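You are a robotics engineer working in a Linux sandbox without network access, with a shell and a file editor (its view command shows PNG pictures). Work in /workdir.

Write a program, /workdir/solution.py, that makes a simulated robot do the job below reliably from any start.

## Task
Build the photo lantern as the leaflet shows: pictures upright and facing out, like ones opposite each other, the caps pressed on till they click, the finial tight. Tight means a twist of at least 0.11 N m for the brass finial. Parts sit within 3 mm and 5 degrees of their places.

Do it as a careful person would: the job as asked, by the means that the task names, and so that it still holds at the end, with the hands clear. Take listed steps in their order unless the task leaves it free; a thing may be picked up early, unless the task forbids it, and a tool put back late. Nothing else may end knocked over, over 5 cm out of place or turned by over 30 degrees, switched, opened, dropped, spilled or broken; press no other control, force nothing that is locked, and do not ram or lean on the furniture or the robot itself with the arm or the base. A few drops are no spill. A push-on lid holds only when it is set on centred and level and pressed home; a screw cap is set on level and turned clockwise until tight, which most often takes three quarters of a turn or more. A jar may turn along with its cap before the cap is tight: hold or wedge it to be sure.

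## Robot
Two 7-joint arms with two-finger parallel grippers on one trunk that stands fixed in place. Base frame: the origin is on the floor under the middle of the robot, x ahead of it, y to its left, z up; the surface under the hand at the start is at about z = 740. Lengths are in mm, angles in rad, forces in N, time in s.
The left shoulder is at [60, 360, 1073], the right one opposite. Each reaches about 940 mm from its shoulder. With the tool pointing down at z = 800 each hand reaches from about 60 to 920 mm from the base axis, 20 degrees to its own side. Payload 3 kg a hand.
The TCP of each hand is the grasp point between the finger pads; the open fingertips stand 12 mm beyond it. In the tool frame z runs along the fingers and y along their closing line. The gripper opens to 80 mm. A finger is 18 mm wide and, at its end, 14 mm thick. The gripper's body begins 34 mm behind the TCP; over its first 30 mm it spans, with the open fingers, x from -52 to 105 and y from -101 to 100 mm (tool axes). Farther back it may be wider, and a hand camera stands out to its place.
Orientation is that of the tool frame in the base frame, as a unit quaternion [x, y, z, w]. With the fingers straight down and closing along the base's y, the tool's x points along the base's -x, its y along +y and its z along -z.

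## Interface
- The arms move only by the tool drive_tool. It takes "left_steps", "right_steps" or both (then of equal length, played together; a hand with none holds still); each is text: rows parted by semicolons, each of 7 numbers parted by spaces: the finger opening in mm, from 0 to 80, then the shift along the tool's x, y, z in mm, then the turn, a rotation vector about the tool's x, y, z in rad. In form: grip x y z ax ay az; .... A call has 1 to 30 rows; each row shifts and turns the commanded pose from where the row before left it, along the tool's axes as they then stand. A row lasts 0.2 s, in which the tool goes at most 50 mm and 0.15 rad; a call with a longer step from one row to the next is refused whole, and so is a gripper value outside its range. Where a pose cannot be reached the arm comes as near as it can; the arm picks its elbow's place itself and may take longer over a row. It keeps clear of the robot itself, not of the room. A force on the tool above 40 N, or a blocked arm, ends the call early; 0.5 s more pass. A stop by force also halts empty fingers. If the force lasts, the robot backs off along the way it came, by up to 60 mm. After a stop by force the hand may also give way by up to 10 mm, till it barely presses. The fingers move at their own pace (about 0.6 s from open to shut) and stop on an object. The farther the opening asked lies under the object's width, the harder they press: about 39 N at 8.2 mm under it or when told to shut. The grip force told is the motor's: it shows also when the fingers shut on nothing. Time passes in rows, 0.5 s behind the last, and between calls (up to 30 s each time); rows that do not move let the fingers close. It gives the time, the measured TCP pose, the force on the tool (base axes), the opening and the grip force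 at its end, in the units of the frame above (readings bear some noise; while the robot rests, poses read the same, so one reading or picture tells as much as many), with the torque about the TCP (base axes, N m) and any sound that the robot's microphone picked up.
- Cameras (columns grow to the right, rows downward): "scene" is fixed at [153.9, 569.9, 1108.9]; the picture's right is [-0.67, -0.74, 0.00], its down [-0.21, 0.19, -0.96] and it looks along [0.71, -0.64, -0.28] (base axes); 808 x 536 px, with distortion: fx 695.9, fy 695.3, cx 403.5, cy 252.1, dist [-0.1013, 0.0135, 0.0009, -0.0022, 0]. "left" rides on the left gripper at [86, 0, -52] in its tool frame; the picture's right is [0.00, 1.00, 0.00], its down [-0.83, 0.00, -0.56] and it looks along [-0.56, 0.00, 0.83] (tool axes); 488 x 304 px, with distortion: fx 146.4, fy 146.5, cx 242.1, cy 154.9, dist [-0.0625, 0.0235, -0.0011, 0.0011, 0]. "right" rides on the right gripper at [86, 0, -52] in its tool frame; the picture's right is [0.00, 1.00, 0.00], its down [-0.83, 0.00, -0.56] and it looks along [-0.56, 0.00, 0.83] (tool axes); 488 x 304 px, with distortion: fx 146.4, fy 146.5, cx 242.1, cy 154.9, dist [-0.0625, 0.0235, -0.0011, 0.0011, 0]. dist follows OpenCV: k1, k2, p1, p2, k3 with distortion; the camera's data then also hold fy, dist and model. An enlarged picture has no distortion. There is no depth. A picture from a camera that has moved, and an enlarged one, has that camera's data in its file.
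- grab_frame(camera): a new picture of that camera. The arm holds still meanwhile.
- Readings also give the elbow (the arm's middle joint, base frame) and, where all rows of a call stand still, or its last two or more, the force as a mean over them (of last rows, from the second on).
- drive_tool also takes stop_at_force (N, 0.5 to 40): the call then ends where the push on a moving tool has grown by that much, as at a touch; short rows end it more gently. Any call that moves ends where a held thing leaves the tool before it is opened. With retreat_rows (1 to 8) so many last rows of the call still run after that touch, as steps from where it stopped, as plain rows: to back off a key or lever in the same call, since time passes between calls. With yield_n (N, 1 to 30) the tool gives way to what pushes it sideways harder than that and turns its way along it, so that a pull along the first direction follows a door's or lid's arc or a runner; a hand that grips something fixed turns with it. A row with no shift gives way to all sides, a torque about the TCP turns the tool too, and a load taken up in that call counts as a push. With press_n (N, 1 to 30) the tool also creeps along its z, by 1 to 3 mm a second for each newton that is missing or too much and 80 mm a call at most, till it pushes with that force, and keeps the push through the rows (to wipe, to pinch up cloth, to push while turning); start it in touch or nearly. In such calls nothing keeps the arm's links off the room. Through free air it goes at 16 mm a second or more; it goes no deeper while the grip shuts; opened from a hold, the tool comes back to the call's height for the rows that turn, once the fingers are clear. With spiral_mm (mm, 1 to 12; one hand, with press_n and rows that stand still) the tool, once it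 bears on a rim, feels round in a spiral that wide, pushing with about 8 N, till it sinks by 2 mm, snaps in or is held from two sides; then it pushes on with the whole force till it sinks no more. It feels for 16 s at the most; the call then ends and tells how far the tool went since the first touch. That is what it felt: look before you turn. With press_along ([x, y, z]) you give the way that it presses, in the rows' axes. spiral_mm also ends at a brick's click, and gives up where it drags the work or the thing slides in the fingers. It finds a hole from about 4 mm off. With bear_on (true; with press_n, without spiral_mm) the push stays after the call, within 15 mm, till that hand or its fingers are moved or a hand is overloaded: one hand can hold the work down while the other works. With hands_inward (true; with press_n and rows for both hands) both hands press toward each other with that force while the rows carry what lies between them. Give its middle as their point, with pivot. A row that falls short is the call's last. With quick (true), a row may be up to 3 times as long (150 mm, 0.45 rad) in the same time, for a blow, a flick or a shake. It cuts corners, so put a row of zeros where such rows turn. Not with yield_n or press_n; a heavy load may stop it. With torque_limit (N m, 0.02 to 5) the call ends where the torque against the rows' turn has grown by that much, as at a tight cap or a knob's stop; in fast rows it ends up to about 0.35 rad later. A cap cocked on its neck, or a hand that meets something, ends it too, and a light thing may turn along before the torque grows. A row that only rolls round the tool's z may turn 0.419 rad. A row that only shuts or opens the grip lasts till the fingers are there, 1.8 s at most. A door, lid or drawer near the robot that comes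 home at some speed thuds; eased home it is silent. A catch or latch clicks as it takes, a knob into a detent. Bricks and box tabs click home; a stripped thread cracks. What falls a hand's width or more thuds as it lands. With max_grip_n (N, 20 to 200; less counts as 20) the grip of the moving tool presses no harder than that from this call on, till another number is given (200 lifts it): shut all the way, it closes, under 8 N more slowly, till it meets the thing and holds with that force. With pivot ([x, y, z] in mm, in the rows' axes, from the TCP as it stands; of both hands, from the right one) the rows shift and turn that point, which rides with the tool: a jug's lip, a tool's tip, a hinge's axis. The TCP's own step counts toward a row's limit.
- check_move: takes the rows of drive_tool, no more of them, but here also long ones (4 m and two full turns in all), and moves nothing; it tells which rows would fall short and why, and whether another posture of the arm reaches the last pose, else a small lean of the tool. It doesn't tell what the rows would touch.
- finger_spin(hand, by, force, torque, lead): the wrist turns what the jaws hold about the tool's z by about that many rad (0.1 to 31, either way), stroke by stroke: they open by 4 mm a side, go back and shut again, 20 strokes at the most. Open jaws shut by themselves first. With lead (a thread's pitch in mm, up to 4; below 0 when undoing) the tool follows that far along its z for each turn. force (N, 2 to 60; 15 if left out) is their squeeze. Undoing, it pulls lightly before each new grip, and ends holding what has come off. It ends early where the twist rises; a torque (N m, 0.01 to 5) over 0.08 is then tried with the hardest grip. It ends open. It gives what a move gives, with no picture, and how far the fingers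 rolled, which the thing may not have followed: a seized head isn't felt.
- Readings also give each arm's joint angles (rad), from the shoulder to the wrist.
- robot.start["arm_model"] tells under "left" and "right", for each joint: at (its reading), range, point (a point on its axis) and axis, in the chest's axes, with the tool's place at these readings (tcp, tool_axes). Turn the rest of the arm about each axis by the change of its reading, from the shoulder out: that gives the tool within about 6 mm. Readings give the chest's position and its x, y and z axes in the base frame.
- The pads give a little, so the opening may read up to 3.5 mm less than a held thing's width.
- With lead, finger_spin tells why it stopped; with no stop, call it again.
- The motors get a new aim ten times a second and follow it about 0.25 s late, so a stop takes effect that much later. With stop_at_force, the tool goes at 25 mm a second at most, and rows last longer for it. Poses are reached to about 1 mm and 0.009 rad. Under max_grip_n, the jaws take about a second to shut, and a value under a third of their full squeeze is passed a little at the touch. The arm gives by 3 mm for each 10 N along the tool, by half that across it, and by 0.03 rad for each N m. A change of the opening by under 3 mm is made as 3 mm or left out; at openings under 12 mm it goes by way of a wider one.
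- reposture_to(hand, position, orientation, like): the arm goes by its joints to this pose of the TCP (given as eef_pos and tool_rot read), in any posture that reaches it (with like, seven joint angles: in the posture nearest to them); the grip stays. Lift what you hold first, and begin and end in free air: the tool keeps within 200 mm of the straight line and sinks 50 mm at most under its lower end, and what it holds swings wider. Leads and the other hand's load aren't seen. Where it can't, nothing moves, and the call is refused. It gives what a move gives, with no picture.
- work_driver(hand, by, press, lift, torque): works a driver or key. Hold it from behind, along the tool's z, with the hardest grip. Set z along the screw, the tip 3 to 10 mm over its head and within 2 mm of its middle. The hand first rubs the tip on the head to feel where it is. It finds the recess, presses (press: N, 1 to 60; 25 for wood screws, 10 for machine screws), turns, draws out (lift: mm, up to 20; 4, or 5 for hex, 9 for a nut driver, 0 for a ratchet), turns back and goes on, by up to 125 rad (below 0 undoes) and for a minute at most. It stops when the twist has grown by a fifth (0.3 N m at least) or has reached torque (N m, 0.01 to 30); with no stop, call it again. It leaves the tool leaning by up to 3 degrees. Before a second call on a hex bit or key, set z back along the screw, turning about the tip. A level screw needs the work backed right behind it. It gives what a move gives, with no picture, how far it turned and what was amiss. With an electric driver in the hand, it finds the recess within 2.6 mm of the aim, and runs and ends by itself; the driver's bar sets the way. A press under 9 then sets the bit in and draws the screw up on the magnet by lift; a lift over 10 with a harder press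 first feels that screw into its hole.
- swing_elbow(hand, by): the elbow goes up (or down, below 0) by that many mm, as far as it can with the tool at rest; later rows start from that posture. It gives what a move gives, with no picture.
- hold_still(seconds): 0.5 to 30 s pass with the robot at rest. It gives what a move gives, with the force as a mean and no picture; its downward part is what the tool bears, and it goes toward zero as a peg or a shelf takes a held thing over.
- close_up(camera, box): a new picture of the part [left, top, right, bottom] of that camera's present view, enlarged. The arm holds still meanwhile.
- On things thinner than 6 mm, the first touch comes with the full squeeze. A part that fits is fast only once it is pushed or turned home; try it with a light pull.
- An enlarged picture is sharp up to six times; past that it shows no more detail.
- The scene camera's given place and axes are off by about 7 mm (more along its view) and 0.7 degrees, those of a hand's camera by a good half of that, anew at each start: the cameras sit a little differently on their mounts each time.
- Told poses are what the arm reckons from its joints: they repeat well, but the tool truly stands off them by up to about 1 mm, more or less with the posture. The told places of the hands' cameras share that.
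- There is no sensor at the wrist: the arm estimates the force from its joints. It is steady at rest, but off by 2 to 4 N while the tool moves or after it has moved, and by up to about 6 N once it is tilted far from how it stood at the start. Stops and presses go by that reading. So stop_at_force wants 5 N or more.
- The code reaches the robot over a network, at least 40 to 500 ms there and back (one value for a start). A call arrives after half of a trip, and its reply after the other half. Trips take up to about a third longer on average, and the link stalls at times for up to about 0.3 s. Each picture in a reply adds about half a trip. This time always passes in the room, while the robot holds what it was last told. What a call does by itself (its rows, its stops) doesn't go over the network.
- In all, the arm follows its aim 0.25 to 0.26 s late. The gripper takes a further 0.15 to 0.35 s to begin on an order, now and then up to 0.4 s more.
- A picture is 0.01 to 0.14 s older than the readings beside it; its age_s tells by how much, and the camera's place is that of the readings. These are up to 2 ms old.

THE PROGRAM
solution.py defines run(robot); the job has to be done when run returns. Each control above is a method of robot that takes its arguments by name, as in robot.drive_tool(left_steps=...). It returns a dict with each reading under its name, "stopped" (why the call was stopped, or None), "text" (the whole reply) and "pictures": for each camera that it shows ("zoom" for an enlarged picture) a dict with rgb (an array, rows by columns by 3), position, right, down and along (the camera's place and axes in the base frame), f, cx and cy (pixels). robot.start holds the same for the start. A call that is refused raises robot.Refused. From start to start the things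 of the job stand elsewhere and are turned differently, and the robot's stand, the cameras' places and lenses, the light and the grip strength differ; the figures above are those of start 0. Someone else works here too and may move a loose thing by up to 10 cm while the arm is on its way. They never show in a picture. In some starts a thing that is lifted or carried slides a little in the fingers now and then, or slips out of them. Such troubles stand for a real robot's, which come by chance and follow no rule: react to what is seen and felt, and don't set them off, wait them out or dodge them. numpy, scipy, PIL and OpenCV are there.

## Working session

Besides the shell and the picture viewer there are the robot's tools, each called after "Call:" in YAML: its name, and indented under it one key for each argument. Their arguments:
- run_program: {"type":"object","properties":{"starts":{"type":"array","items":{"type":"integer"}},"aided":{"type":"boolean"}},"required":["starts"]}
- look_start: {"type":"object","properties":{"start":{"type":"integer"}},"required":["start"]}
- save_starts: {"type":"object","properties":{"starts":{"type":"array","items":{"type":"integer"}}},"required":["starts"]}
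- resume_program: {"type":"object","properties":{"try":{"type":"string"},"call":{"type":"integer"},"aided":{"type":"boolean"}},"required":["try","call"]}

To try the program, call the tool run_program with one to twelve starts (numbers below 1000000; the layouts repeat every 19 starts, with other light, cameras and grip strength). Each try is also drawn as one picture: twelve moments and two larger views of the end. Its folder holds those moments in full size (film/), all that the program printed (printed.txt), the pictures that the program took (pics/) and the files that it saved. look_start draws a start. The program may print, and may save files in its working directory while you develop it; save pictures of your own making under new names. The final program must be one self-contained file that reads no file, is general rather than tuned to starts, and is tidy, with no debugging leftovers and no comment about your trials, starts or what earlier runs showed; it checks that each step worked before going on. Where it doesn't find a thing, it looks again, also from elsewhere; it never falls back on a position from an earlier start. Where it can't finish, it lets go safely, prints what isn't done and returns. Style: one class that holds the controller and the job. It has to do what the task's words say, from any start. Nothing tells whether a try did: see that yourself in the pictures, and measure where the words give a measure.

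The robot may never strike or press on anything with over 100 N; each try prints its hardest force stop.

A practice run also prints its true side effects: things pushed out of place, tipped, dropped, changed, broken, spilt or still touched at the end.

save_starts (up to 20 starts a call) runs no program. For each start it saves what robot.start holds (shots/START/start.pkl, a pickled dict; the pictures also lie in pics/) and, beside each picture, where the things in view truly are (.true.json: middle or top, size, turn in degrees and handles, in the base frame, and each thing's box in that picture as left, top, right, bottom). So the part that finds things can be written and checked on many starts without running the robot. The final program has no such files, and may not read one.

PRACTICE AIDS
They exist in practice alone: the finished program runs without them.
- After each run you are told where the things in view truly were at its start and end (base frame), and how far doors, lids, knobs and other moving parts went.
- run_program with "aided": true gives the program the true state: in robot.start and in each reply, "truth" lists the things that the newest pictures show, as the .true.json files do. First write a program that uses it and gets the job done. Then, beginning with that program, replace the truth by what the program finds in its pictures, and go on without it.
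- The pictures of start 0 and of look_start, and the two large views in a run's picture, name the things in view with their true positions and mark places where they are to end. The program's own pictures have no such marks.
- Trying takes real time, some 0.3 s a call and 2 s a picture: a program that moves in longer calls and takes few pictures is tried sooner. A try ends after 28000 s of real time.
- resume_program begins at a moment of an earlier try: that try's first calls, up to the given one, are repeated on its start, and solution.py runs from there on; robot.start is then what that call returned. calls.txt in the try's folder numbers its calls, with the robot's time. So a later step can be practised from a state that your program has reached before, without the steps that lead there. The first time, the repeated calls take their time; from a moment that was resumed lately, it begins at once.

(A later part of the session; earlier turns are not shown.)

```bash
cd /workdir/dev && sed -n 520,990p p5_job.py
```

```text
            free = unmasked(view, self.all_of("leaflet", "light", "tube", *PANES))
            maps = colours(view.rgb / self.greys[view.camera])
            view.maps = {name: cv2.GaussianBlur(share * free, (0, 0), 2) for name, share in maps.items()}
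        slots = [rack.T @ slot for rack, slot in self.free_slots(guess) if math.dist((rack.T @ slot)[:2, 3], at[:2]) < 50]
        rough, best = search_pane(kind, views, at, self.table), (None, 0.55)
        for T in [guess.T, *slots[::2], rough, spun(kind, rough, (math.pi / 2, 0, 0))]:
            for reach in (10, 3) if best[1] < 0.75 else ():
                T, support = self.locate(item(kind, T), views, reach, 0.12, min(reach, 6), 0.1, 0.7, unseen=50)
                best = max(best, (T, support), key=lambda found: found[1])
        return None if best[0] is None else item(*tell_pane(item(kind, (self.handled or guess).T), best[0], views))

    def free_slots(self, thing):
        """The rack's slots that no other pane takes up, as (rack, slot)."""
        others = [middle_of(other) for other in self.all_of(*PANES) if other is not thing]
        return [(rack, slot) for rack in self.all_of("rack") for slot in SLOTS
                if all(math.dist(place(rack.T @ slot, MIDDLES["pane"]), at) > 60 for at in others)]

    def make_out(self, guess, views):
        """Try the guess, the ways that a thing rests on the table or a holder, then propped up; None if none fits."""
        def fit(T, reach, rise):
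            return self.locate(item(kind, T), views, reach, 0.2, rise, 0.1, 0.7, unseen=50)

        kind, at = guess.kind, middle_of(guess)
        best = max((None, 0.52), fit(fit(guess.T, 10, 2)[0], 3, 3), key=lambda found: found[1])
        for floors, leans in (((0, 12), RESTS[kind][1]), ((0,), (12, 25, 45, 65, 78))):
            fits = [fit(upright(*at[:2], self.table + floor, yaw * DEG) @ resting(kind, lean), 16, 2)
                    for floor, lean in itertools.product(floors, leans) if best[1] < 0.68
                    for yaw in range(0, 360 if lean % 180 else 90 if KIT[kind].folds <= 4 else 1, 22)]
            for rough in sorted(fits, key=lambda found: -found[1])[:4]:
                closer = fit(rough[0], 8, 8)
                best = max(best, fit(closer[0], 3, 3), closer, rough, key=lambda found: found[1])
        return None if best[0] is None else item(kind, best[0])

    def seek(self, kind):
        """Look closely at a kind's doubtful things, and search the bench for its missing ones."""
        doubtful = [thing for thing in self.loose(kind) if thing.doubtful]
        self.things = [thing for thing in self.things if all(thing is not other for other in doubtful)]
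        for thing in doubtful:
            self.examine(thing)
        tried = []
        for attempt in range(3):
            if not self.missing(kind):
                return
            plans = self.survey(attempt, [thing for thing in self.things if thing.kind not in HOLDERS])
            places = [(score, T @ resting(kind, lean)) for lean in RESTS[kind][1]
                      for score, T in propose(plans, kind, 3, fallen_look(kind, lean))]
            for _, T in sorted(places, key=lambda found: -found[0]):
                guess = item(kind, T)
                fresh = all(math.dist(middle_of(guess)[:2], at) > 16 for at in tried) and not self.behind_leaflet(T)
                if self.missing(kind) and fresh and len(tried) < 2 * attempt + 2:
                    tried.append(middle_of(guess)[:2])
                    self.examine(guess)

    def all_of(self, *kinds):
        return [thing for thing in self.things if thing.kind in kinds]

    def loose(self, *kinds):
        return [thing for thing in self.lying_about() if thing.kind in kinds and thing.seat is None]

    def standing(self, kind):
        return [thing for thing in self.loose(kind) if not has_fallen(thing)]

    def built(self):
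        return [thing for thing in self.things if thing.seat is not None]

    def missing(self, kind):
        return max(KIT[kind].count - len(self.all_of(kind)), 0)

    # ------------------------------------------------------------ learning how the cameras sit

    def calibrate_on_fingers(self, hand):
        sightings = []
        for opening in (40, 80):
            self.set_grip(hand, opening)
            self.call("hold_still", seconds=0.5)
            for side in (1, -1):
                view = self.snap(hand.name, place(self.tool(hand), (0, side * (opening / 2 + 5), 0)), 26)
                sightings.append(sighting(view, finger_marks(view.opening), view.tool, [("mount", view.told, -1)]))
        values = {"mount": np.zeros(6)}
        for s in sightings:
            s.view.T = s.view.told
        vote(sightings, values, "mount", {0: (12.8, 0.8), 1: (12.8, 0.8), 2: (19.5, 1.5)}, 22)
        refine(sightings, values, {"mount": MOUNT_SPREAD}, (2, 1.5, 1, 0.6))
        if self.judge(sightings, values) < 0.7:
            raise Setback(f"the {hand.name} camera does not show the fingers")
        self.mounts[hand.name] = values["mount"]
        return sightings

    def calibrate_on_base(self, hand, sightings):
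        """Views of the base from four sides tell how the camera is turned on its mount."""
        self.park(self.other(hand))
        values, spreads = {"mount": self.mounts[hand.name].copy(), "base": np.zeros(6)}, {"mount": MOUNT_SPREAD}
        spreads["base"] = np.array([3, 3, 3, 0, 0, 0.02])
        sightings, base = list(sightings), self.base.T
        for n, (x, y, yaw, tilt) in enumerate([(-100, 0, 0, 28), (-70, -20, 50, 10), (-40, 30, 0, 0), (-30, 70, -85, 5)]):
            at = base[:3, 3] + (x, y * hand.side, 225)
            self.travel(hand, self.drawn_in(hand, tool_pose(at, yaw * hand.side * DEG, tilt * DEG)))
            views = [self.snap_thing(hand.name, self.base, 4), self.snap(hand.name, base[:3, 3] + 64 * UP, 45)]
            T, support = self.locate(self.base, views, 6, 0.04)
            if support < 0.75 or gap(T, base)[0] > (4 if n else 9):
                raise Setback("the base has moved")
            base = self.base.T = T if n == 0 else base
            values[n], spreads[n] = np.zeros(6), POSE_SPREAD
            for view in views:
                view.T = view.told
                moves = [("base", base, 1), (n, pose(view.tool[:3, 3]), -1), ("mount", view.told, -1)]
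                sightings.append(sighting(view, SHAPES["base"], base, moves, view.hands))
        refine(sightings, values, spreads, (3, 2, 1.5, 1, 0.8))
        self.judge(sightings[-2:], values)
        self.mounts[hand.name] = values["mount"]
        self.base.T = base @ pose(values["base"][:3], values["base"][3:])
        self.table = self.base.T[2, 3]

    def calibrate_scene(self):
        views = [self.snap_thing("scene", self.base, 30)]
        values = {"mount": np.zeros(6)}
        sightings = [self.sight(view, self.base, [("mount", view.told, -1)]) for view in views]
        vote(sightings, values, "mount", {0: (32, 0.8), 1: (32, 0.8)}, 45)
        refine(sightings, values, {"mount": SCENE_SPREAD}, (4, 3, 2, 1.5, 1, 0.7))
        self.mounts["scene"] = values["mount"]
        self.scene_helps = self.judge(sightings, values) > 0.55

    def get_ready(self):
        """Calibrate what cameras still need it, then find the kit."""
        fresh = [hand for hand in self.hands if not hand.calibrated]
        for hand in fresh:
            self.travel(hand, tool_pose((620, 190 * hand.side, self.table + 290), tilt=12 * DEG))
        fingers = {hand.name: self.calibrate_on_fingers(hand) for hand in fresh}
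        if fresh:
            self.find_leaflet(self.find_base())
        for hand in fresh[::-1]:
            self.calibrate_on_base(hand, fingers[hand.name])
            hand.calibrated = True
        self.take_stock()
        if not self.scene_helps and not self.built():
            self.park(self.hands[0])
            self.calibrate_scene()

    # ------------------------------------------------------------ choosing a hand and a grip

    @staticmethod
    def nearness(T, opening, things):
        """How near the hand comes to these things on its way straight down to T."""
        back = inv(T)
        points = [place(back @ thing.T, SKINS[thing.kind]) for thing in things
                  if np.linalg.norm(thing.T[:3, 3] - T[:3, 3]) < (700 if thing.kind == "leaflet" else 330)]
        points = np.vstack(points + [np.zeros((0, 3))])
        x, y, z = points.T
        near = (np.abs(x - 28) < 100 + 130 * abs(T[2, 0])) & (np.abs(y) < 122) & (z < 32)
        return box_distance(hand_boxes(opening), points[near], -T[2, :3])

    def wrist_room(self, hand, T, things):
        """How near the wrist comes to these things, the table and the wall on the right."""
        balls = self.wrist(hand, T)
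        room = min(balls[:, 2].min() - self.table, balls[:, 1].min() - WALL + 10)
        for thing in things if balls[:, 2].min() < self.table + 260 else ():
            room = min(room, cdist(balls, place(thing.T, SKINS[thing.kind][::3])).min())
        return room - WRIST_RADIUS

    def clearance(self, hand, T, opening, things):
        """How near hand and wrist come to these things, the table, the wall and what lies at the bench's left end."""
        x, y, z = place(T, hand_corners(opening)).T
        left_end = np.maximum(max(WORK_Y[1], T[1, 3] + 30) - y, z - self.table - 90)
        room = min(z.min() - self.table + 2, y.min() - WORK_Y[0], left_end.min(), self.wrist_room(hand, T, things))
        return min(room, self.nearness(T, opening, things)) if room > 0 else room

    def strain(self, hand, T, rise):
        """How awkward a tool pose is for the arm, with the way straight up from it; infinite out of reach."""
        stretch = max(self.stretch(hand, raised(T, h)) for h in (0, rise))
        twist = abs(self.twist(hand, T)[1]) / DEG
        if stretch > FULL_STRETCH or twist > 152 or T[2, 2] > -0.45:
            return math.inf
        bend = self.bend(hand, T) / DEG
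        cost = (max(stretch - 685, 0) / 14) ** 2 + (max(twist - 90, 0) / 45) ** 2 + (max(bend - 12, 0) / 8) ** 2
        return cost + (stretch + twist) / 400 if bend < 30 else math.inf

    def easiest_of(self, hand, ways, opening, things, rise):
        """The least awkward of some (cost, tool pose) that keeps clear of things, as (effort, tool pose)."""
        best = (math.inf, None)
        for cost, tool in sorted(((cost + self.strain(hand, tool, rise), tool) for cost, tool in ways),
                                 key=lambda way: way[0]):
            if cost >= best[0]:
                break
            room = self.clearance(hand, tool, opening, things)
            cost += max(9 - room, 0) ** 2 / 16 if room > 1 else math.inf
            cost += 8 * sum((np.abs(tool - T) < (0.13, 0.13, 0.13, 8)).all() for T in self.failed)
            if cost < best[0]:
                best = (cost, tool)
        return best

    def easiest(self, hand, thing, T, grip, rise, leans=(0,)):
        """The least awkward of the like ways to put the tool to a thing at T."""
        kit = KIT[thing.kind]
        things = [other for other in self.things
                  if other is not thing and not (thing is self.base and other.seat is not None)]
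        ways = [(abs(lean) * 0.6, T @ pose(turn=(0, 0, 2 * math.pi * k / kit.folds)) @ grip @ pose(turn=(lean * DEG, 0, 0)))
                for lean, k in itertools.product(leans, range(kit.folds))]
        return self.easiest_of(hand, ways, kit.width + kit.spare, things, rise)

    def plan(self, things, goals, spots=None):
        """For each goal and thing, the best free hand and grip to take the thing and put it there."""
        kit = KIT[things[0].kind]
        spots = spots or kit.spots
        leans = range(-18, 19) if things[0].kind in PANES else (0,)
        plans = [[Record(cost=math.inf) for _ in things] for _ in goals]
        for tilt in sorted(range(-kit.tilt, kit.tilt + 1, 5), key=abs):
            for hand, yaw, spot in itertools.product(self.hands, kit.yaws, spots):
                cost = (tilt / 20) ** 2 + (0.5 if spot != spots[0] else 0)
                grip = raised(tool_pose(spot, yaw * DEG, tilt * DEG), kit.height + finger_depth(tilt) - FINGER_TIP)
                taking = functools.cache(lambda i: self.easiest(hand, things[i], things[i].T, grip, 30, leans))
                for goal, row in zip(goals, plans):
                    if hand.load or cost + 3 >= max(plan.cost for plan in row):
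                        continue
                    effort, put = self.easiest(hand, things[0], goal, grip, kit.entry + 10)
                    for i, thing in enumerate(things):
                        if cost + effort + 1.5 < row[i].cost and cost + effort + taking(i)[0] < row[i].cost:
                            row[i] = make_plan(cost + effort + taking(i)[0], hand, thing, taking(i)[1], put, grip)
        return plans

    def handle(self, thing, goal, spots=None):
        plan = self.plan([thing], [goal], spots)[0][0]
        if plan.cost == math.inf:
            raise Setback(f"no grip reaches the {thing.kind}")
        return plan

    def free_seats(self, kind):
        """The sets of seats that the loose things of a kind may still go to."""
        built = self.built()
        if kind not in PANES:
            return [[seat for seat in KIT[kind].seats
                     if not any(thing.kind == kind and gap(thing.seat, seat)[0] < 1 for thing in built)]]
        sets = []
        for pair in (SIDES[0::2], SIDES[1::2]):
            there = {i: thing.kind for thing in built if thing.kind in PANES
                     for i, seat in enumerate(pair) if gap(thing.seat, seat)[0] < 1}
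            if set(there.values()) <= {kind} and len(there) == sum(thing.kind == kind for thing in built):
                sets.append([seat for i, seat in enumerate(pair) if i not in there])
        return sets

    def share_out(self, kind, seats):
        """Plans that pair the loose things of a kind with these seats: as many as can be, at the least effort."""
        loose = self.standing(kind)
        if not loose:
            raise Setback(f"no standing {kind} is to be seen")
        plans = self.plan(loose, [self.base.T @ seat for seat in seats])
        for seat, row in zip(seats, plans):
            for plan in row:
                plan.host, plan.seat, plan.cost = self.base, seat, min(plan.cost, OUT_OF_REACH)
        return [plans[i][k] for i, k in zip(*linear_sum_assignment([[plan.cost for plan in row] for row in plans]))]

    def allot(self, kind):
        """The least effort to build in what is loose of a kind, with the plans for that."""
        options = []
        for n, seats in enumerate(self.free_seats(kind)):
            plans = self.share_out(kind, seats)
            later = []
            if kind == "dog" and len(seats) == 2 and self.standing("hills"):
                later = self.share_out("hills", SIDES[1 - n::2])
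            options.append((sum(plan.cost for plan in plans + later) + 6 * n, plans + later))
        return min(options, key=lambda option: option[0])

    def choose(self, kind):
        """The plan for the next standing thing of a kind, if there is one: the far seats come first."""
        if not self.standing(kind):
            return None
        effort, plans = self.allot(kind)
        if max(plan.cost for plan in plans) > AWKWARD and self.draw_in(kind, effort):
            effort, plans = self.allot(kind)
        plans = [plan for plan in plans if plan.cost < OUT_OF_REACH and plan.thing.kind == kind]
        return max(plans, key=lambda plan: (self.base.T @ plan.seat)[0, 3], default=None)

    # ------------------------------------------------------------ taking a part

    def follow(self, plan, views, reach):
        """Look at the thing that is to be taken; gives the tool pose that takes it."""
        thing, before = plan.thing, plan.thing.T @ plan.take
        views.append(self.snap_thing(plan.hand.name, thing, reach + 4))
        T, support = self.locate(thing, views, reach, 0.015 * reach, slack=0.7, blind=None)
        if support is None:
            return before
        if support < 0.5:
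            thing.doubtful = True
            raise Setback(f"the {thing.kind} is not where it was")
        if thing.kind in PANES and not plan.edgewise:
            top = place(T, (0, 0, KIT[thing.kind].height))
            T = upright(*top[:2], T[2, 3], yaw_of(T))
        self.shift_thing(thing, T)
        return T @ plan.take

    def reach_for(self, plan):
        """Put the open fingers round a thing, looking at it on the way."""
        hand, thing = plan.hand, plan.thing
        self.park(self.other(hand))
        self.handled, hand.grip = thing, plan.opening
        goal, views = thing.T @ plan.take, []
        if thing.kind in PANES and not plan.edgewise:
            self.travel(hand, pose(-80 * thing.T[:3, 0]) @ goal)
            goal = self.follow(plan, views, 8)
        self.travel(hand, goal)
        goal = self.follow(plan, views, 4 if views else 8)
        over = place(thing.T, SKINS[thing.kind])[:, 2].max() - goal[2, 3] + 22
        stopped = self.go(hand, [raised(goal, max(over, 12))], 30)
        if not stopped:
            goal = self.follow(plan, views, 4)
            stopped = self.straddle(plan, goal) if plan.edgewise else self.go(hand, [goal], 12, stop_at_force=9)
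        if stopped or gap(self.tool(hand), goal)[0] > (7 if plan.edgewise else 4):
            raise Setback(f"the hand does not get down to the {thing.kind}")

    def straddle(self, plan, goal):
        """A pane is nearly as wide as the open fingers: one goes down first and nudges it, then the other.

        Tells whether they were stopped short.
        """
        hand, T, across = plan.hand, plan.thing.T, goal[:3, 1]
        normal = -np.sign(T[:3, 0] @ goal[:3, 2]) * T[:3, 0]
        hinge = goal[:3, 3] + 40 * across - normal * (normal @ (goal - T)[:3, 3])
        path = [pose(hinge + aside * across - depth * normal, roll * np.cross(normal, across)) @ pose(-hinge) @ goal
                for aside, depth, roll in ((3, -6, 0.06), (3, 1.9, 0.06), (-1.3, 1.9, 0.06), (-1.2, 1.9, 0), (-1.2, 5, 0))]
        if not self.go(hand, path[:1], 12, stop_at_force=9):
            self.go(hand, path[1:], 1.2, stop_at_force=7)
        depth = normal @ (goal - self.tool(hand))[:3, 3]
        plan.hold = pose(depth * normal @ goal[:3, :3]) @ inv(plan.grip)
        return depth < 1 or gap(self.tool(hand), goal)[1] > 0.035

    def grasp(self, plan):
        """Close the fingers on a thing; a grip that fails is shunned in later plans."""
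        self.failed.append(plan.thing.T @ plan.take)
        self.reach_for(plan)
        self.set_grip(plan.hand, 0)
        if not self.grips(plan):
            plan.thing.doubtful = True
            raise Setback(f"the fingers missed the {plan.thing.kind}")
        self.failed.pop()

    def take(self, plan):
        hand = plan.hand
        self.grasp(plan)
        hand.load, hand.hold, hand.plan = plan.thing, plan.hold, plan
        if self.go(hand, [raised(hand.aim, 20)], 5):
            raise Setback(f"the {plan.thing.kind} does not come up")

    def let_go(self, plan):
        hand = plan.hand
        hand.load = None
        self.set_grip(hand, KIT[plan.thing.kind].width + 10 if plan.host is self.base else plan.opening)
        self.go(hand, [raised(hand.aim, 30)], 15)

    # ------------------------------------------------------------ drawing near what is out of reach

    def free_shifts(self, movers, distance, headings):
        """The shifts of this length that keep some things on the table and no nearer than 6 mm or now to others."""
        def footprint(things):
            points = np.vstack([place(thing.T, SKINS[thing.kind]) for thing in things])
            return points[points[:, 2] < self.table + 30, :2]

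        own = footprint(movers)
        shifts = [distance * np.array([math.cos(a * DEG), math.sin(a * DEG), 0]) for a in headings]
        shifts = [shift for shift in shifts if shift[0] > -1 or np.percentile(own[:, 0], 20) + shift[0] > TABLE_EDGE + 10]
        for other in self.lying_about() + self.underlays:
            if all(other is not mover for mover in movers):
                tree = KDTree(footprint([other]))
                paths = [own + np.linspace(0, 1, 11)[:, None, None] * shift[:2] for shift in shifts]
                touches = [np.isfinite(tree.query(path, distance_upper_bound=6)[0]).sum(axis=1) for path in paths]
                shifts = [shift for shift, touch in zip(shifts, touches) if touch.max() <= 1.15 * touch[0]]
        return shifts

    def lantern(self):
        """The base and what is built on it, beginning with what it is pulled by: a fast cap, or else the base."""
        return sorted([self.base] + self.built(), key=lambda thing: not (thing.kind == "cap" and thing.fast))

    def drag(self, movers, shift):
        """Pull things along the bench by the first of them; the base is held by its foremost rod."""
        thing = movers[0]
        over = (FRAME_TOP - POST_TOP) * any(mover.kind == "frame" for mover in movers)
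        rod = [(*max(CORNERS, key=lambda at: thing.T[:3, :2] @ at @ shift), over)]
        plan = self.handle(thing, pose(shift) @ thing.T, rod if thing is self.base else None)
        self.grasp(plan)
        self.go(plan.hand, [pose(shift) @ plan.hand.aim], 4, stop_at_force=25)
        self.let_go(plan)
        for mover in movers:
            mover.T = pose(shift) @ mover.T
        self.take_stock()

    def draw_in(self, kind, effort):
        """Pull a kind's holder or else the base a little nearer, if that eases the reach; tells whether it did."""
        groups = {}
        shoulder = self.nearest_hand(middle_of(self.standing(kind)[0])).shoulder
        for holder, kinds in HOLDERS.items():
            if kind in kinds and holder not in self.drawn:
                held = [thing for kind in kinds for thing in self.standing(kind)]
                hardest = max(held, key=lambda thing: math.dist(thing.T[:3, 3], shoulder))
                groups[holder] = sorted(held, key=lambda thing: gap(thing.T, hardest.T)[0] or math.inf)
                groups[holder] += self.all_of(holder)
        if effort > OUT_OF_REACH - 1:
            groups["base"] = self.lantern()
        best = (effort - 4, None, None)
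        for distance in (22, 40, 70, 105):
            for name, movers in groups.items():
                if distance <= 40 or name == "base" and best[0] > OUT_OF_REACH - 9:
                    for shift in self.free_shifts(movers, distance, range(120, 241, 30)):
                        with supposing(movers, [pose(shift) @ mover.T for mover in movers]):
                            cost = self.allot(kind)[0] + 0.1 * distance + 3 * (name == "base")
                        best = min(best, (cost, name, shift), key=lambda option: option[0])
        _, name, shift = best
        if name:
            self.drag(groups[name], shift)
            self.drawn.add(name)
        return bool(name)

    # ------------------------------------------------------------ setting up what has fallen over

    def room_round(self, spots, thing):
        """How much room a thing would have round it at these places; low neighbours matter less."""
        room = np.full(len(spots), 120.0)
        for other in self.things + self.underlays:
            if other is not thing:
                points = place(other.T, SKINS[other.kind])
                away = KDTree(points[:, :2]).query(spots)[0]
                spare = np.maximum(away - np.linalg.norm(np.ptp(SKINS[thing.kind], axis=0)) / 2, 0)
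                room = np.minimum(room, away + 2 * spare * (points[:, 2].max() < self.table + 40))
        return room

    def free_spots(self, hand, thing):
        """Three places on the table, handy for this arm, with most room round them."""
        spots = np.array([(x, y * hand.side) for x in range(620, 741, 20) for y in range(-140, 361, 20)], float)
        room = self.room_round(spots, thing)
        merit = room - 0.08 * np.linalg.norm(spots - (660, 220 * hand.side), axis=1)
        merit[room < max(45, np.linalg.norm(np.ptp(SKINS[thing.kind], axis=0)) / 2)] = -np.inf
        best = []
        while len(best) < 3 and merit.max() > -np.inf:
            best.append(spots[merit.argmax()])
            merit[np.linalg.norm(spots - best[-1], axis=1) < 60] = -np.inf
        return best

    @staticmethod
    def over_floor(at, floor, yaw, tilt):
        """The tool at a place, or as much over it as the fingers need; yaw and tilt in degrees."""
        return tool_pose((*at[:2], max(at[2], floor + finger_depth(tilt) + 1.5)), yaw * DEG, tilt * DEG)

    def ways_to_set_up(self, thing):
        """Ways to take a fallen thing and to tilt the tool afterwards, as (cost, tool pose, opening, later tilts).

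        Taken across its axis, it is turned toward upright: so far that it drops on its foot, or else onto
        its side. Where it lies too close to something for that, it is taken askew or short, and only moved.
        """
        kit, points, tilts = KIT[thing.kind], SKINS[thing.kind], range(-60, 61, 5)
        floor = place(thing.T, points)[:, 2].min()
        ends = [thing.T] + [thing.T @ pose(2 * MIDDLES[thing.kind], (math.pi, 0, 0))] * (thing.kind in TWO_ENDED)
        for T, skew, tilt in itertools.product(ends, range(0, 360, 15), tilts):
            lean, yaw = lean_of(T) / DEG, heading_of(T) / DEG + skew
            if has_fallen(thing) and (skew % 180 == 0 or lean > 170):
                left = {last: abs(lean + (last - tilt) * (1 if skew == 180 else -1)) for last in tilts}
                later = {last: left[last] / 4 if left[last] <= kit.topple else 25 + abs(left[last] - 90) / 2
                         for last in tilts}
                take = self.over_floor(place(T, (0, 0, kit.waist)), floor, yaw, tilt)
                for narrow in (0, 7):
                    yield (tilt / 40) ** 2 + narrow / 2, take, min(80.0, np.ptp(points[:, 1]) + kit.spare - narrow), later
            if T is thing.T and tilt % 10 == 0 and (abs(wrap(skew, 180)) <= kit.skew or not has_fallen(thing)):
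                take = self.over_floor(place(T, (0, 0, points[:, 2].mean())), floor, yaw, tilt)
                x, y, z = place(inv(take) @ T, points).T
                y, z = y[np.abs(x) < 10], z[np.abs(x) < 10]
                for short, spare in ((0, 12), (0, 6), (5, 6), (10, 6)):
                    reached = y[z + short < FINGER_TIP - 2]
                    if np.ptp(y) + spare <= 80 and len(reached) and np.ptp(reached) > 0.97 * np.ptp(y):
                        cost = (tilt / 40) ** 2 + 44 + abs(wrap(skew, 90)) / 5 + short - spare / 3
                        yield cost, take @ pose((0, (y.min() + y.max()) / 2, -short)), np.ptp(y) + spare, {tilt: 0}

    def plan_setting_up(self, thing):
        """The best plan to take a thing to a free spot; if it is to lie there, it points the way that suits the arm."""
        others = [other for other in self.things if other is not thing]
        ways, best = sorted(self.ways_to_set_up(thing), key=lambda way: way[0]), Record(cost=math.inf)
```

```bash
cd /workdir/dev && sed -n 990,1442p p5_job.py
```

```text
        ways, best = sorted(self.ways_to_set_up(thing), key=lambda way: way[0]), Record(cost=math.inf)
        for hand in self.hands:
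            spots = self.free_spots(hand, thing)

            @functools.cache
            def putting(height, tilt, opening, yaws):
                puts = [(n + (tilt / 40) ** 2, self.over_floor((*spot, self.table + height), self.table, yaw, tilt))
                        for n, spot in enumerate(spots) for yaw in yaws]
                return self.easiest_of(hand, puts, opening, others, 30)

            for cost, take, opening, later in ways:
                if cost + 3 >= best.cost:
                    break
                cost = self.easiest_of(hand, [(cost, take)], opening, self.things, 30)[0]
                grip = inv(thing.T) @ take
                for tilt in sorted(later, key=later.get):
                    if cost + later[tilt] + 1.5 < best.cost:
                        held = tool_pose((0, 0, 0), 0, tilt * DEG) @ inv(grip)
                        yaws = tuple(yaw for yaw in range(0, 360, 30) if lean_of(held) <= KIT[thing.kind].topple * DEG
                                     or abs(wrap(yaw + heading_of(held) / DEG - 120 * hand.side, 360)) < 65)
                        effort, put = putting(round(-place(held, SKINS[thing.kind])[:, 2].min()), tilt, opening, yaws)
                        if cost + later[tilt] + effort < best.cost:
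                            best = make_plan(cost + later[tilt] + effort, hand, thing, take, put, grip)
                            best.origin, best.opening, best.widths = put @ best.hold, opening, (5, opening - 2)
        return best

    def plan_for_pane(self, thing):
        """The best plan to take a fallen pane by its side edges and stand it in the rack.

        Where no grip allows that, it is laid on a free spot so that the next grip will.
        """
        others = [other for other in self.things if other is not thing]
        best, slots = Record(cost=math.inf), self.free_slots(thing)

        def edge_grip(face, end, height, tilt):
            on_face = pose((1.2 * face, 0, height), (0, face * math.pi / 2, 0)) @ upright(0, 0, 0, (face * end > 0) * math.pi)
            return on_face @ tool_pose((0, 0, finger_depth(tilt)), 0, tilt * DEG)

        @functools.cache
        def lying(face):
            """Handy poses on the table with this face up, and the effort to take it from there."""
            flat = spun(thing.kind, pose(-MIDDLES[thing.kind]), (0, -face * math.pi / 2, 0))
            poses = [upright(*spot, self.table + 1.2, yaw * DEG) @ flat
                     for spot in self.free_spots(self.hands[0], thing) for yaw in range(0, 360, 15)]
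            again = [self.easiest_of(self.hands[0], [(30, T @ edge_grip(face, 1, 76, -50))], 84, others, 30)[0] for T in poses]
            return [(cost, T) for cost, T in zip(again, poses) if cost < math.inf]

        shapes = itertools.product(self.hands, (1, -1), (1, -1), (76, 60, 43, 26, 10), range(-50, 26, 5))
        for hand, face, end, height, tilt in shapes:
            grip = edge_grip(face, end, height, tilt)
            cost = (tilt / 40) ** 2 + abs(height - 43) / 40
            cost, take = self.easiest_of(hand, [(cost, thing.T @ grip)], 84, others, 30)
            goals = [(0, rack.T @ slot, rack, slot) for rack, slot in slots if height > 43]
            if cost + 30 < best.cost:
                goals += [(extra, T, None, None) for extra, T in lying(face)]
            for extra, T, host, seat in goals:
                if cost + extra + 1.5 < best.cost:
                    effort, put = self.easiest_of(hand, [(cost + extra, T @ grip)], 80, others, 30)
                    if effort < best.cost:
                        best = make_plan(effort, hand, thing, take, put, grip)
                        best.host, best.seat, best.entry, best.origin = host, seat, GROOVE, thing.T if host else T
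                        best.edgewise, best.opening, best.widths = True, 80.0, (74, 79.4)
        return best

    def plan_move(self, thing):
        return self.plan_for_pane(thing) if thing.kind in PANES else self.plan_setting_up(thing)

    def ways_to_rake(self, thing):
        """Ways to draw a thing along under the shut fingertips, to most room first, as (hand, tool pose, shift).

        What is propped up is pressed on its lower half, so that the prop stays behind.
        """
        def effort(cost, hand, tool):
            return self.easiest_of(hand, [(cost, tool)], 0, others, 30)[0]

        others = [other for other in self.things if other is not thing]
        points, middle, ways = place(thing.T, SKINS[thing.kind]), middle_of(thing), []
        offsets = sheet((-25, 0, 25) if thing.kind in PANES else [0], (-28, 0, 28) if thing.kind in (*PANES, "post") else [0])
        for offset, yaw, tilt in itertools.product(offsets, range(0, 360, 15), range(-50, 51, 10)):
            at = middle + thing.T[:3, :3] @ offset
            top = points[np.linalg.norm(points[:, :2] - at[:2], axis=1) < 9, 2].max(initial=at[2])
            tool = tool_pose((*at[:2], top), yaw * DEG, tilt * DEG) @ pose((-5 * np.sign(tilt), 0, -FINGER_TIP))
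            cost = (tilt / 40) ** 2 + np.linalg.norm(offset) / 15 + (at[2] - middle[2]) / 2
            ways += [(cost, hand, tool) for hand in self.hands if at[2] < middle[2] + 1.5]
        ways = [way for way in ways if effort(*way) < math.inf]
        rolls = KIT[thing.kind].folds > 4 and has_fallen(thing)
        shifts = [shift for distance in (20, 35, 55, 85) for shift in self.free_shifts([thing], distance, range(0, 360, 20))
                  if not rolls or abs(np.cross(shift, thing.T[:3, 2])[2]) < 22]
        ends = middle[:2] + np.reshape(shifts, (-1, 3))[:, :2]
        merits = self.room_round(ends, thing) - 0.3 * np.maximum(np.abs(ends - (660, 0)) - (0, 300), 0).sum(axis=1)
        for shift in (shifts[k] for k in np.argsort(-merits)):
            efforts = [max(effort(cost, hand, pose(s * shift) @ tool) for s in (0, 0.5, 1)) for cost, hand, tool in ways]
            if min(efforts, default=math.inf) < math.inf:
                yield *ways[np.argmin(efforts)][1:], shift

    def rake(self, thing, hand, tool, shift):
        self.park(self.other(hand))
        self.handled, hand.grip = thing, 0.0
        self.travel(hand, tool)
        self.go(hand, [raised(tool, 25)], 30)
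        self.go(hand, [raised(tool, -4)], 3, stop_at_force=7)
        thing.T, thing.doubtful = self.settled(thing, shift), True
        self.press(hand, 7, [STILL] * 4 + self.rows_to(hand, [pose(shift) @ hand.aim], 4))
        self.go(hand, [raised(hand.aim, 30)], 10)
        self.take_stock()

    def settled(self, thing, shift):
        """How a thing would lie on the bare table after a shift."""
        T = thing.T
        if thing.kind in PANES:
            normal = math.copysign(1, T[2, 0]) * T[:3, 0]
            T = spun(thing.kind, T, unit(np.cross(normal, UP)) @ T[:3, :3] * math.acos(min(normal[2], 1)))
        return pose(shift + (self.table - place(T, SKINS[thing.kind])[:, 2].min()) * UP) @ T

    def make_room(self, thing):
        """Rake a thing that no grip reaches, or pull the lantern away from it, best so that a grip then reaches it."""
        options, movers, away = [], self.lantern(), self.base.T[:3, 3] - middle_of(thing)
        for n, way in enumerate(itertools.islice(self.ways_to_rake(thing), 8)):
            with supposing([thing], [self.settled(thing, way[2])]):
                options.append((min(self.plan_move(thing).cost, 90) + n, self.rake, (thing, *way)))
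        shifts = [shift for distance in (25, 45, 70) for shift in self.free_shifts(movers, distance, range(0, 360, 20))
                  if shift @ unit(away) > 10 and np.linalg.norm(away) < 200]
        for n, shift in enumerate(sorted(shifts, key=lambda shift: 0.5 * max(shift[0], 0) - shift @ unit(away))[:6]):
            with supposing(movers, [pose(shift) @ mover.T for mover in movers]):
                options.append((min(self.plan_move(thing).cost, 90) + n + 10, self.drag, (movers, shift)))
        if not options:
            raise Setback(f"no grip reaches the {thing.kind}")
        _, remedy, arguments = min(options, key=lambda option: option[0] + 25 * self.remedies.count(option[1]))
        self.remedies.append(remedy)
        remedy(*arguments)

    def set_up(self, thing):
        """Take a thing that has fallen or is hemmed in one move toward standing free, and look at it anew."""
        plan = self.plan_move(thing)
        if plan.cost == math.inf:
            self.make_room(thing)
        else:
            self.take(plan)
            if plan.host:
                self.insert(plan)
                thing.doubtful = True
                self.let_go(plan)
            else:
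                self.set_down(plan)
        self.seek(thing.kind)

    def set_down(self, plan):
        """Set the load down at the plan's origin, by touch."""
        hand = plan.hand
        goal = plan.origin @ plan.take @ inv(plan.grip) @ inv(hand.hold)
        self.travel(hand, goal)
        self.go(hand, [raised(goal, 14)], 20)
        self.go(hand, [raised(goal, -1.5)], 2, stop_at_force=7)
        plan.thing.doubtful = True
        self.let_go(plan)

    # ------------------------------------------------------------ seating a part

    def measure(self, plan, reach, enough):
        """Measure a part and the lantern together; gives how well the pictures bear the part out.

        The part is sought where it should be and, unless the support for that is enough, more widely.
        """
        hand, thing, base = plan.hand, plan.thing, plan.host.T
        if hand.load:
            frame, spans = self.tool(hand), {0: (12, 0.6), 2: (14, 0.7), 4: (0.2, 0.012)}
            tight, wide = np.array([0.7, 0.3, 0.7, 0.004, 0.006, 0.004]), np.array([6, 0.5, 8, 0.01, 0.1, 0.01])
            thing.T = frame @ plan.hold
        else:
            frame, spans = thing.T, {2: (12, 0.7)}
            tight, wide = np.array([0.7, 0.7, 0.7, 0.004, 0.004, 0.01]), np.array([1, 1, 8, 0.03, 0.03, 0.02])
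        views = [self.snap_thing(hand.name, thing, 6), self.snap_thing(hand.name, plan.host, 5)]
        mouth = raised(base @ plan.seat, plan.entry)
        if hand.load and thing.T[2, 3] > mouth[2, 3]:
            foot = SKINS[thing.kind][SKINS[thing.kind][:, 2] < 12]
            views.append(self.snap(hand.name, [place(T, foot) for T in (mouth, thing.T)], 8))
        onlookers = ["scene"] * self.scene_helps + [self.other(hand).name] * (thing.kind in PANES or not self.scene_helps)
        views += [self.snap_thing(camera, seen, 8) for camera in onlookers for seen in (thing, plan.host)]
        hosts = [plan.host] + [other for other in self.all_of("frame", "roof") if other.fast]
        spreads = dict(base=np.array([reach, reach, 0.6, 0.001, 0.001, 0.004 * reach]), part=tight)
        spreads.update({camera: np.array([1.5, 1.5, 1.5, 0.001, 0.001, 0.002]) for camera in onlookers})
        spreads.update({host.kind: np.array([0.5, 0.5, 0.4, 0.002, 0.002, 0.01]) for host in hosts[1:]})
        values = {name: np.zeros(6) for name in spreads}
        of_part, of_base = [], []
        for view in views:
            drift = [(view.camera, base, 1)] if view.camera in onlookers else []
            of_part.append(self.sight(view, thing, [("part", frame, 1)] + drift))
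            for host in hosts:
                own = [] if host is plan.host else [(host.kind, host.T, 1)]
                of_base.append(self.sight(view, host, own + [("base", base, 1)] + drift))
        near = [s for s in of_base if s.view.camera == hand.name]
        if reach > 3:
            vote(near, values, "base", {0: (reach, 0.6), 1: (reach, 0.6), 5: (0.008 * reach, 0.01)}, 2 * reach)
        refine(of_base, values, spreads, (2.5, 1.6))
        refine(of_part + of_base, values, spreads, (2, 1.4, 1, 0.7))
        self.judge(of_part + of_base, values)
        if max(support_of(near), support_of(of_base)) < (0.3 if reach > 3 else 0.18):
            raise Setback(f"the {plan.host.kind} is not where it was")
        support, slid = support_of(of_part, blind=0.5), None
        if support < enough:
            trial = dict(values, part=np.zeros(6))
            vote(of_part, trial, "part", spans, 28)
            refine(of_part + of_base, trial, dict(spreads, part=wide), (2, 1.4, 1, 0.7))
            self.judge(of_part + of_base, trial)
            if support_of(of_part) > max(support + 0.06, 0.6) and sum(s.count for s in of_part) > 60:
                values, support, slid = trial, support_of(of_part), True
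        for host, s in zip(hosts, near):
            self.shift_thing(host, moved(s, values))
        thing.T = moved(of_part[0], values)
        if hand.load:
            hand.hold = inv(frame) @ thing.T
            plan.hold = hand.hold if slid else plan.hold
        return support

    def seated(self, plan, T):
        """The pose of a part in its seat that lies nearest in turn to T."""
        seat = plan.host.T @ plan.seat
        for host in self.built():
            if (plan.thing.kind, host.kind) in (("roof", "frame"), ("finial", "roof")):
                seat = host.T @ inv(host.seat) @ plan.seat
        folds, turn = KIT[plan.thing.kind].folds, yaw_of(inv(seat) @ T)
        return seat @ pose(turn=(0, 0, turn - wrap(turn, 2 * math.pi / folds) * (folds <= 4)))

    def seat_goal(self, plan):
        """The tool pose that has the load in its seat."""
        return self.seated(plan, plan.put @ plan.hand.hold) @ inv(plan.hand.hold)

    def off_seat(self, plan, T):
        """How far a part at T is beside its seat, over it, and turned from it."""
        seat = self.seated(plan, T)
        away = T[:3, 3] - seat[:3, 3]
        return math.hypot(*away[:2]), float(away[2]), gap(T, seat)[1]

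    def line_up(self, plan):
        """Bring the load just over its seat, till the cameras show it in line."""
        hand, thing = plan.hand, plan.thing
        self.travel(hand, raised(self.seat_goal(plan), plan.entry + 6))
        if self.measure(plan, 7, 0.95) < 0.35:
            raise Setback(f"the {thing.kind} is not in the fingers as it should be")
        beside, over, angle = self.off_seat(plan, thing.T)
        if beside > 2 or angle > 0.03 or over > plan.entry + 35:
            self.go(hand, [raised(self.seat_goal(plan), plan.entry + 24)], 25)
        for height in (6, 5, 4, 4):
            if self.go(hand, [raised(self.seat_goal(plan), plan.entry + height)], 20, stop_at_force=9):
                raise Setback(f"the {thing.kind} met something over its seat")
            self.drive(hand, [STILL])
            self.measure(plan, 3, 0.8)
            beside, _, angle = self.off_seat(plan, hand.aim @ hand.hold)
            if beside < 0.45 and angle < 0.008:
                break

    def lower(self, plan, feel):
        """Let the load down into its seat, with feel also feeling round for it; tells whether it is there."""
        hand, thing, kit = plan.hand, plan.thing, KIT[plan.thing.kind]
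        goal = self.seat_goal(plan)
        legs = [(plan.entry + 3, 5)] + [(plan.entry - 6, 1.5), (7, 5)] * (plan.entry > 30) + [(-1.5, 1.5)]
        for force in (7, 10):
            for height, step in legs:
                if hand.aim[2, 3] > goal[2, 3] + height - 2 and self.go(hand, [raised(goal, height)], step,
                                                                        stop_at_force=force):
                    break
            if self.off_seat(plan, thing.T)[1] < kit.rest:
                break
            if feel and force == 7 and self.off_seat(plan, thing.T)[1] > plan.entry - 8:
                self.press(hand, 9, [STILL] * 5, spiral_mm=2.5)
                goal = pose((*(hand.aim - goal)[:2, 3], 0)) @ goal
        felt = self.off_seat(plan, thing.T)[1]
        if felt > kit.rest + 8:
            return False
        self.drive(hand, [STILL])
        self.measure(plan, 2, 0.5 if felt < kit.rest else 0.95)
        beside, over, _ = self.off_seat(plan, thing.T)
        return beside < 3 and over < kit.rest + 1

    def insert(self, plan):
        for attempt in range(3):
            self.line_up(plan)
            self.heard = ""
            if self.lower(plan, feel=attempt > 0):
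                return
        raise Setback(f"the {plan.thing.kind} does not go in")

    def leave_in_seat(self, plan):
        """Take a part to be in its seat till a look tells otherwise."""
        thing = plan.thing
        thing.T = self.seated(plan, plan.put @ plan.hand.hold)
        thing.seat = plan.seat @ pose(turn=(0, 0, yaw_of(inv(self.base.T @ plan.seat) @ thing.T)))

    def confirm(self, plan, reach, proof):
        """How far over its seat a part shows that the hand has left; infinite if askew, None if it isn't there."""
        thing = plan.thing
        thing.T = self.seated(plan, thing.T)
        if self.measure(plan, reach, 0.5) < proof:
            return None
        beside, over, _ = self.off_seat(plan, thing.T)
        if beside > 3 or lean_of(thing.T) > 5 * DEG:
            return math.inf
        if thing.kind not in ("frame", "roof"):
            thing.T = raised(self.seated(plan, thing.T), over)
        return over

    # ------------------------------------------------------------ making fast

    def click_on(self, plan):
        """Press a cap home with the shut fingertips; tells whether it was heard to click."""
        hand, thing = plan.hand, plan.thing
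        if "snap" not in self.heard:
            self.set_grip(hand, 0)
            top = pose(place(thing.T, (0, 0, CAP_TOP)))
            top[:3, :3] = hand.aim[:3, :3]
            top = top @ pose((0, 0, -FINGER_TIP))
            self.go(hand, [raised(top, 6)])
            self.go(hand, [raised(top, -5)], 1.5, stop_at_force=7)
            self.press(hand, 29, [STILL] * 10)
            if "snap" not in self.heard:
                self.go(hand, [raised(hand.aim, -14)], 0.7, stop_at_force=36 - self.read(hand, "wrist_force")[2])
            self.go(hand, [raised(top, 25)], 15)
        return "snap" in self.heard

    def screw_on(self, hand):
        """Spin the finial down till the twist rises, and once more to be sure; tells whether it is tight."""
        tight = False
        for _ in range(8):
            reply = self.call("finger_spin", hand=hand.name, by=1.0 if tight else 20, lead=1.0, force=18, torque=0.18)
            self.forget_aim(hand)
            was_tight, tight = tight, "torque asked for" in str(reply["stopped"])
            if was_tight and tight:
                return True
        return False

    # ------------------------------------------------------------ the steps

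    def put_in(self, plan):
        self.insert(plan)
        plan.hand.load = None
        self.leave_in_seat(plan)
        self.finish(plan)

    def finish(self, plan):
        """With the fingers round a seated part: make it fast, leave it and check it."""
        hand, thing = plan.hand, plan.thing
        tight = thing.kind != "finial" or self.screw_on(hand)
        self.let_go(plan)
        over = self.confirm(plan, 2, 0.3)
        if over is None or over > 3:
            raise Setback(f"the {thing.kind} does not sit in its seat")
        thing.fast = self.click_on(plan) if thing.kind == "cap" else tight
        if not thing.fast:
            raise Setback(f"the {thing.kind} is not fast")

    def revisit(self, thing):
        """Look again at a part that was left in or near its seat, and do what it still needs."""
        plan = self.handle(thing, thing.T)
        plan.host, plan.seat, self.heard = self.base, thing.seat, ""
        self.park(self.other(plan.hand))
        plan.hand.grip = 60.0
        self.travel(plan.hand, thing.T @ plan.take)
        over = self.confirm(plan, 5, 0.3 if thing.kind == "light" else 0.42)
        if over is None:
            thing.seat = None
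            raise Setback(f"the {thing.kind} is not in the lantern")
        if over > max(KIT[thing.kind].rest, 3):
            self.take(plan)
            thing.seat = None
            self.put_in(plan)
        elif thing.kind in ("cap", "finial"):
            self.reach_for(plan)
            self.finish(plan)
        else:
            thing.fast = True

    def advance(self, kind):
        """Get one more part of a kind built in, going on from wherever it was left."""
        for hand in self.hands:
            if hand.load:
                return self.carry_on(hand.plan)
        for thing in self.all_of(kind):
            if thing.seat is not None and not thing.fast:
                return self.revisit(thing)
        self.seek(kind)
        if kind == "frame" and self.standing("finial") and self.allot("finial")[0] >= OUT_OF_REACH:
            self.draw_in("finial", OUT_OF_REACH)
        for _ in range(8):
            plan = self.choose(kind)
            if plan:
                self.take(plan)
                return self.put_in(plan)
            stuck = [thing for thing in self.loose(kind) if has_fallen(thing) or kind not in PANES]
            if not stuck:
                break
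            self.set_up(stuck[0])
        raise Setback(f"no {kind} stands ready to be taken")

    def carry_on(self, plan):
        """Seat a part that is still in the hand, or set it down if the grip no longer suits."""
        hand, thing = plan.hand, plan.thing
        self.park(self.other(hand))
        put = None
        if plan.host is self.base:
            _, put = self.easiest(hand, thing, self.base.T @ plan.seat, inv(hand.hold), KIT[thing.kind].entry + 10)
        if put is None:
            self.set_down(plan)
            raise Setback(f"the {thing.kind} had to be set down")
        plan.put = put
        self.put_in(plan)

    def back_off(self):
        """Take both hands straight up out of whatever went wrong."""
        for hand in self.hands:
            self.forget_aim(hand)
            if not hand.load and self.read(hand, "grip_force") > 5:
                self.set_grip(hand, self.read(hand, "width") + 8)
            top = self.lifted(hand, hand.aim)
            if gap(hand.aim, top)[0] > 1:
                self.go(hand, [raised(hand.aim, min(20, gap(hand.aim, top)[0]))], 5)
                self.go(hand, [top], 20)

    def lacking(self, kind):
        return KIT[kind].count - sum(thing.fast for thing in self.all_of(kind))

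    def build(self):
        """Step by step through the leaflet; after a setback look at the bench anew and go on."""
        ready, setbacks = False, []
        while any(map(self.lacking, STEPS)) and len(setbacks) < 12 and max(map(setbacks.count, setbacks), default=0) < 5:
            try:
                if not ready:
                    self.back_off()
                    self.get_ready()
                self.advance(next(kind for kind in STEPS if self.lacking(kind)))
                ready, setbacks = True, []
            except Setback as setback:
                self.report(f"Setback: {setback}.")
                ready, setbacks = False, setbacks + [str(setback)]
        self.leave()

    def leave(self):
        """Let go safely, take the hands clear and tell what is not done."""
        with contextlib.suppress(Setback):
            self.back_off()
        for hand in self.hands:
            with contextlib.suppress(Setback):
                if hand.load:
                    self.set_down(hand.plan)
                self.park(hand)
        left = [f"{self.lacking(kind)} {kind}" for kind in STEPS if self.lacking(kind)]
        self.report("Not built in: " + ", ".join(left) + "." if left else "The lantern is built.")

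    def report(self, text):
        print(text)


def run(robot):
    LanternBuilder(robot).build()
```

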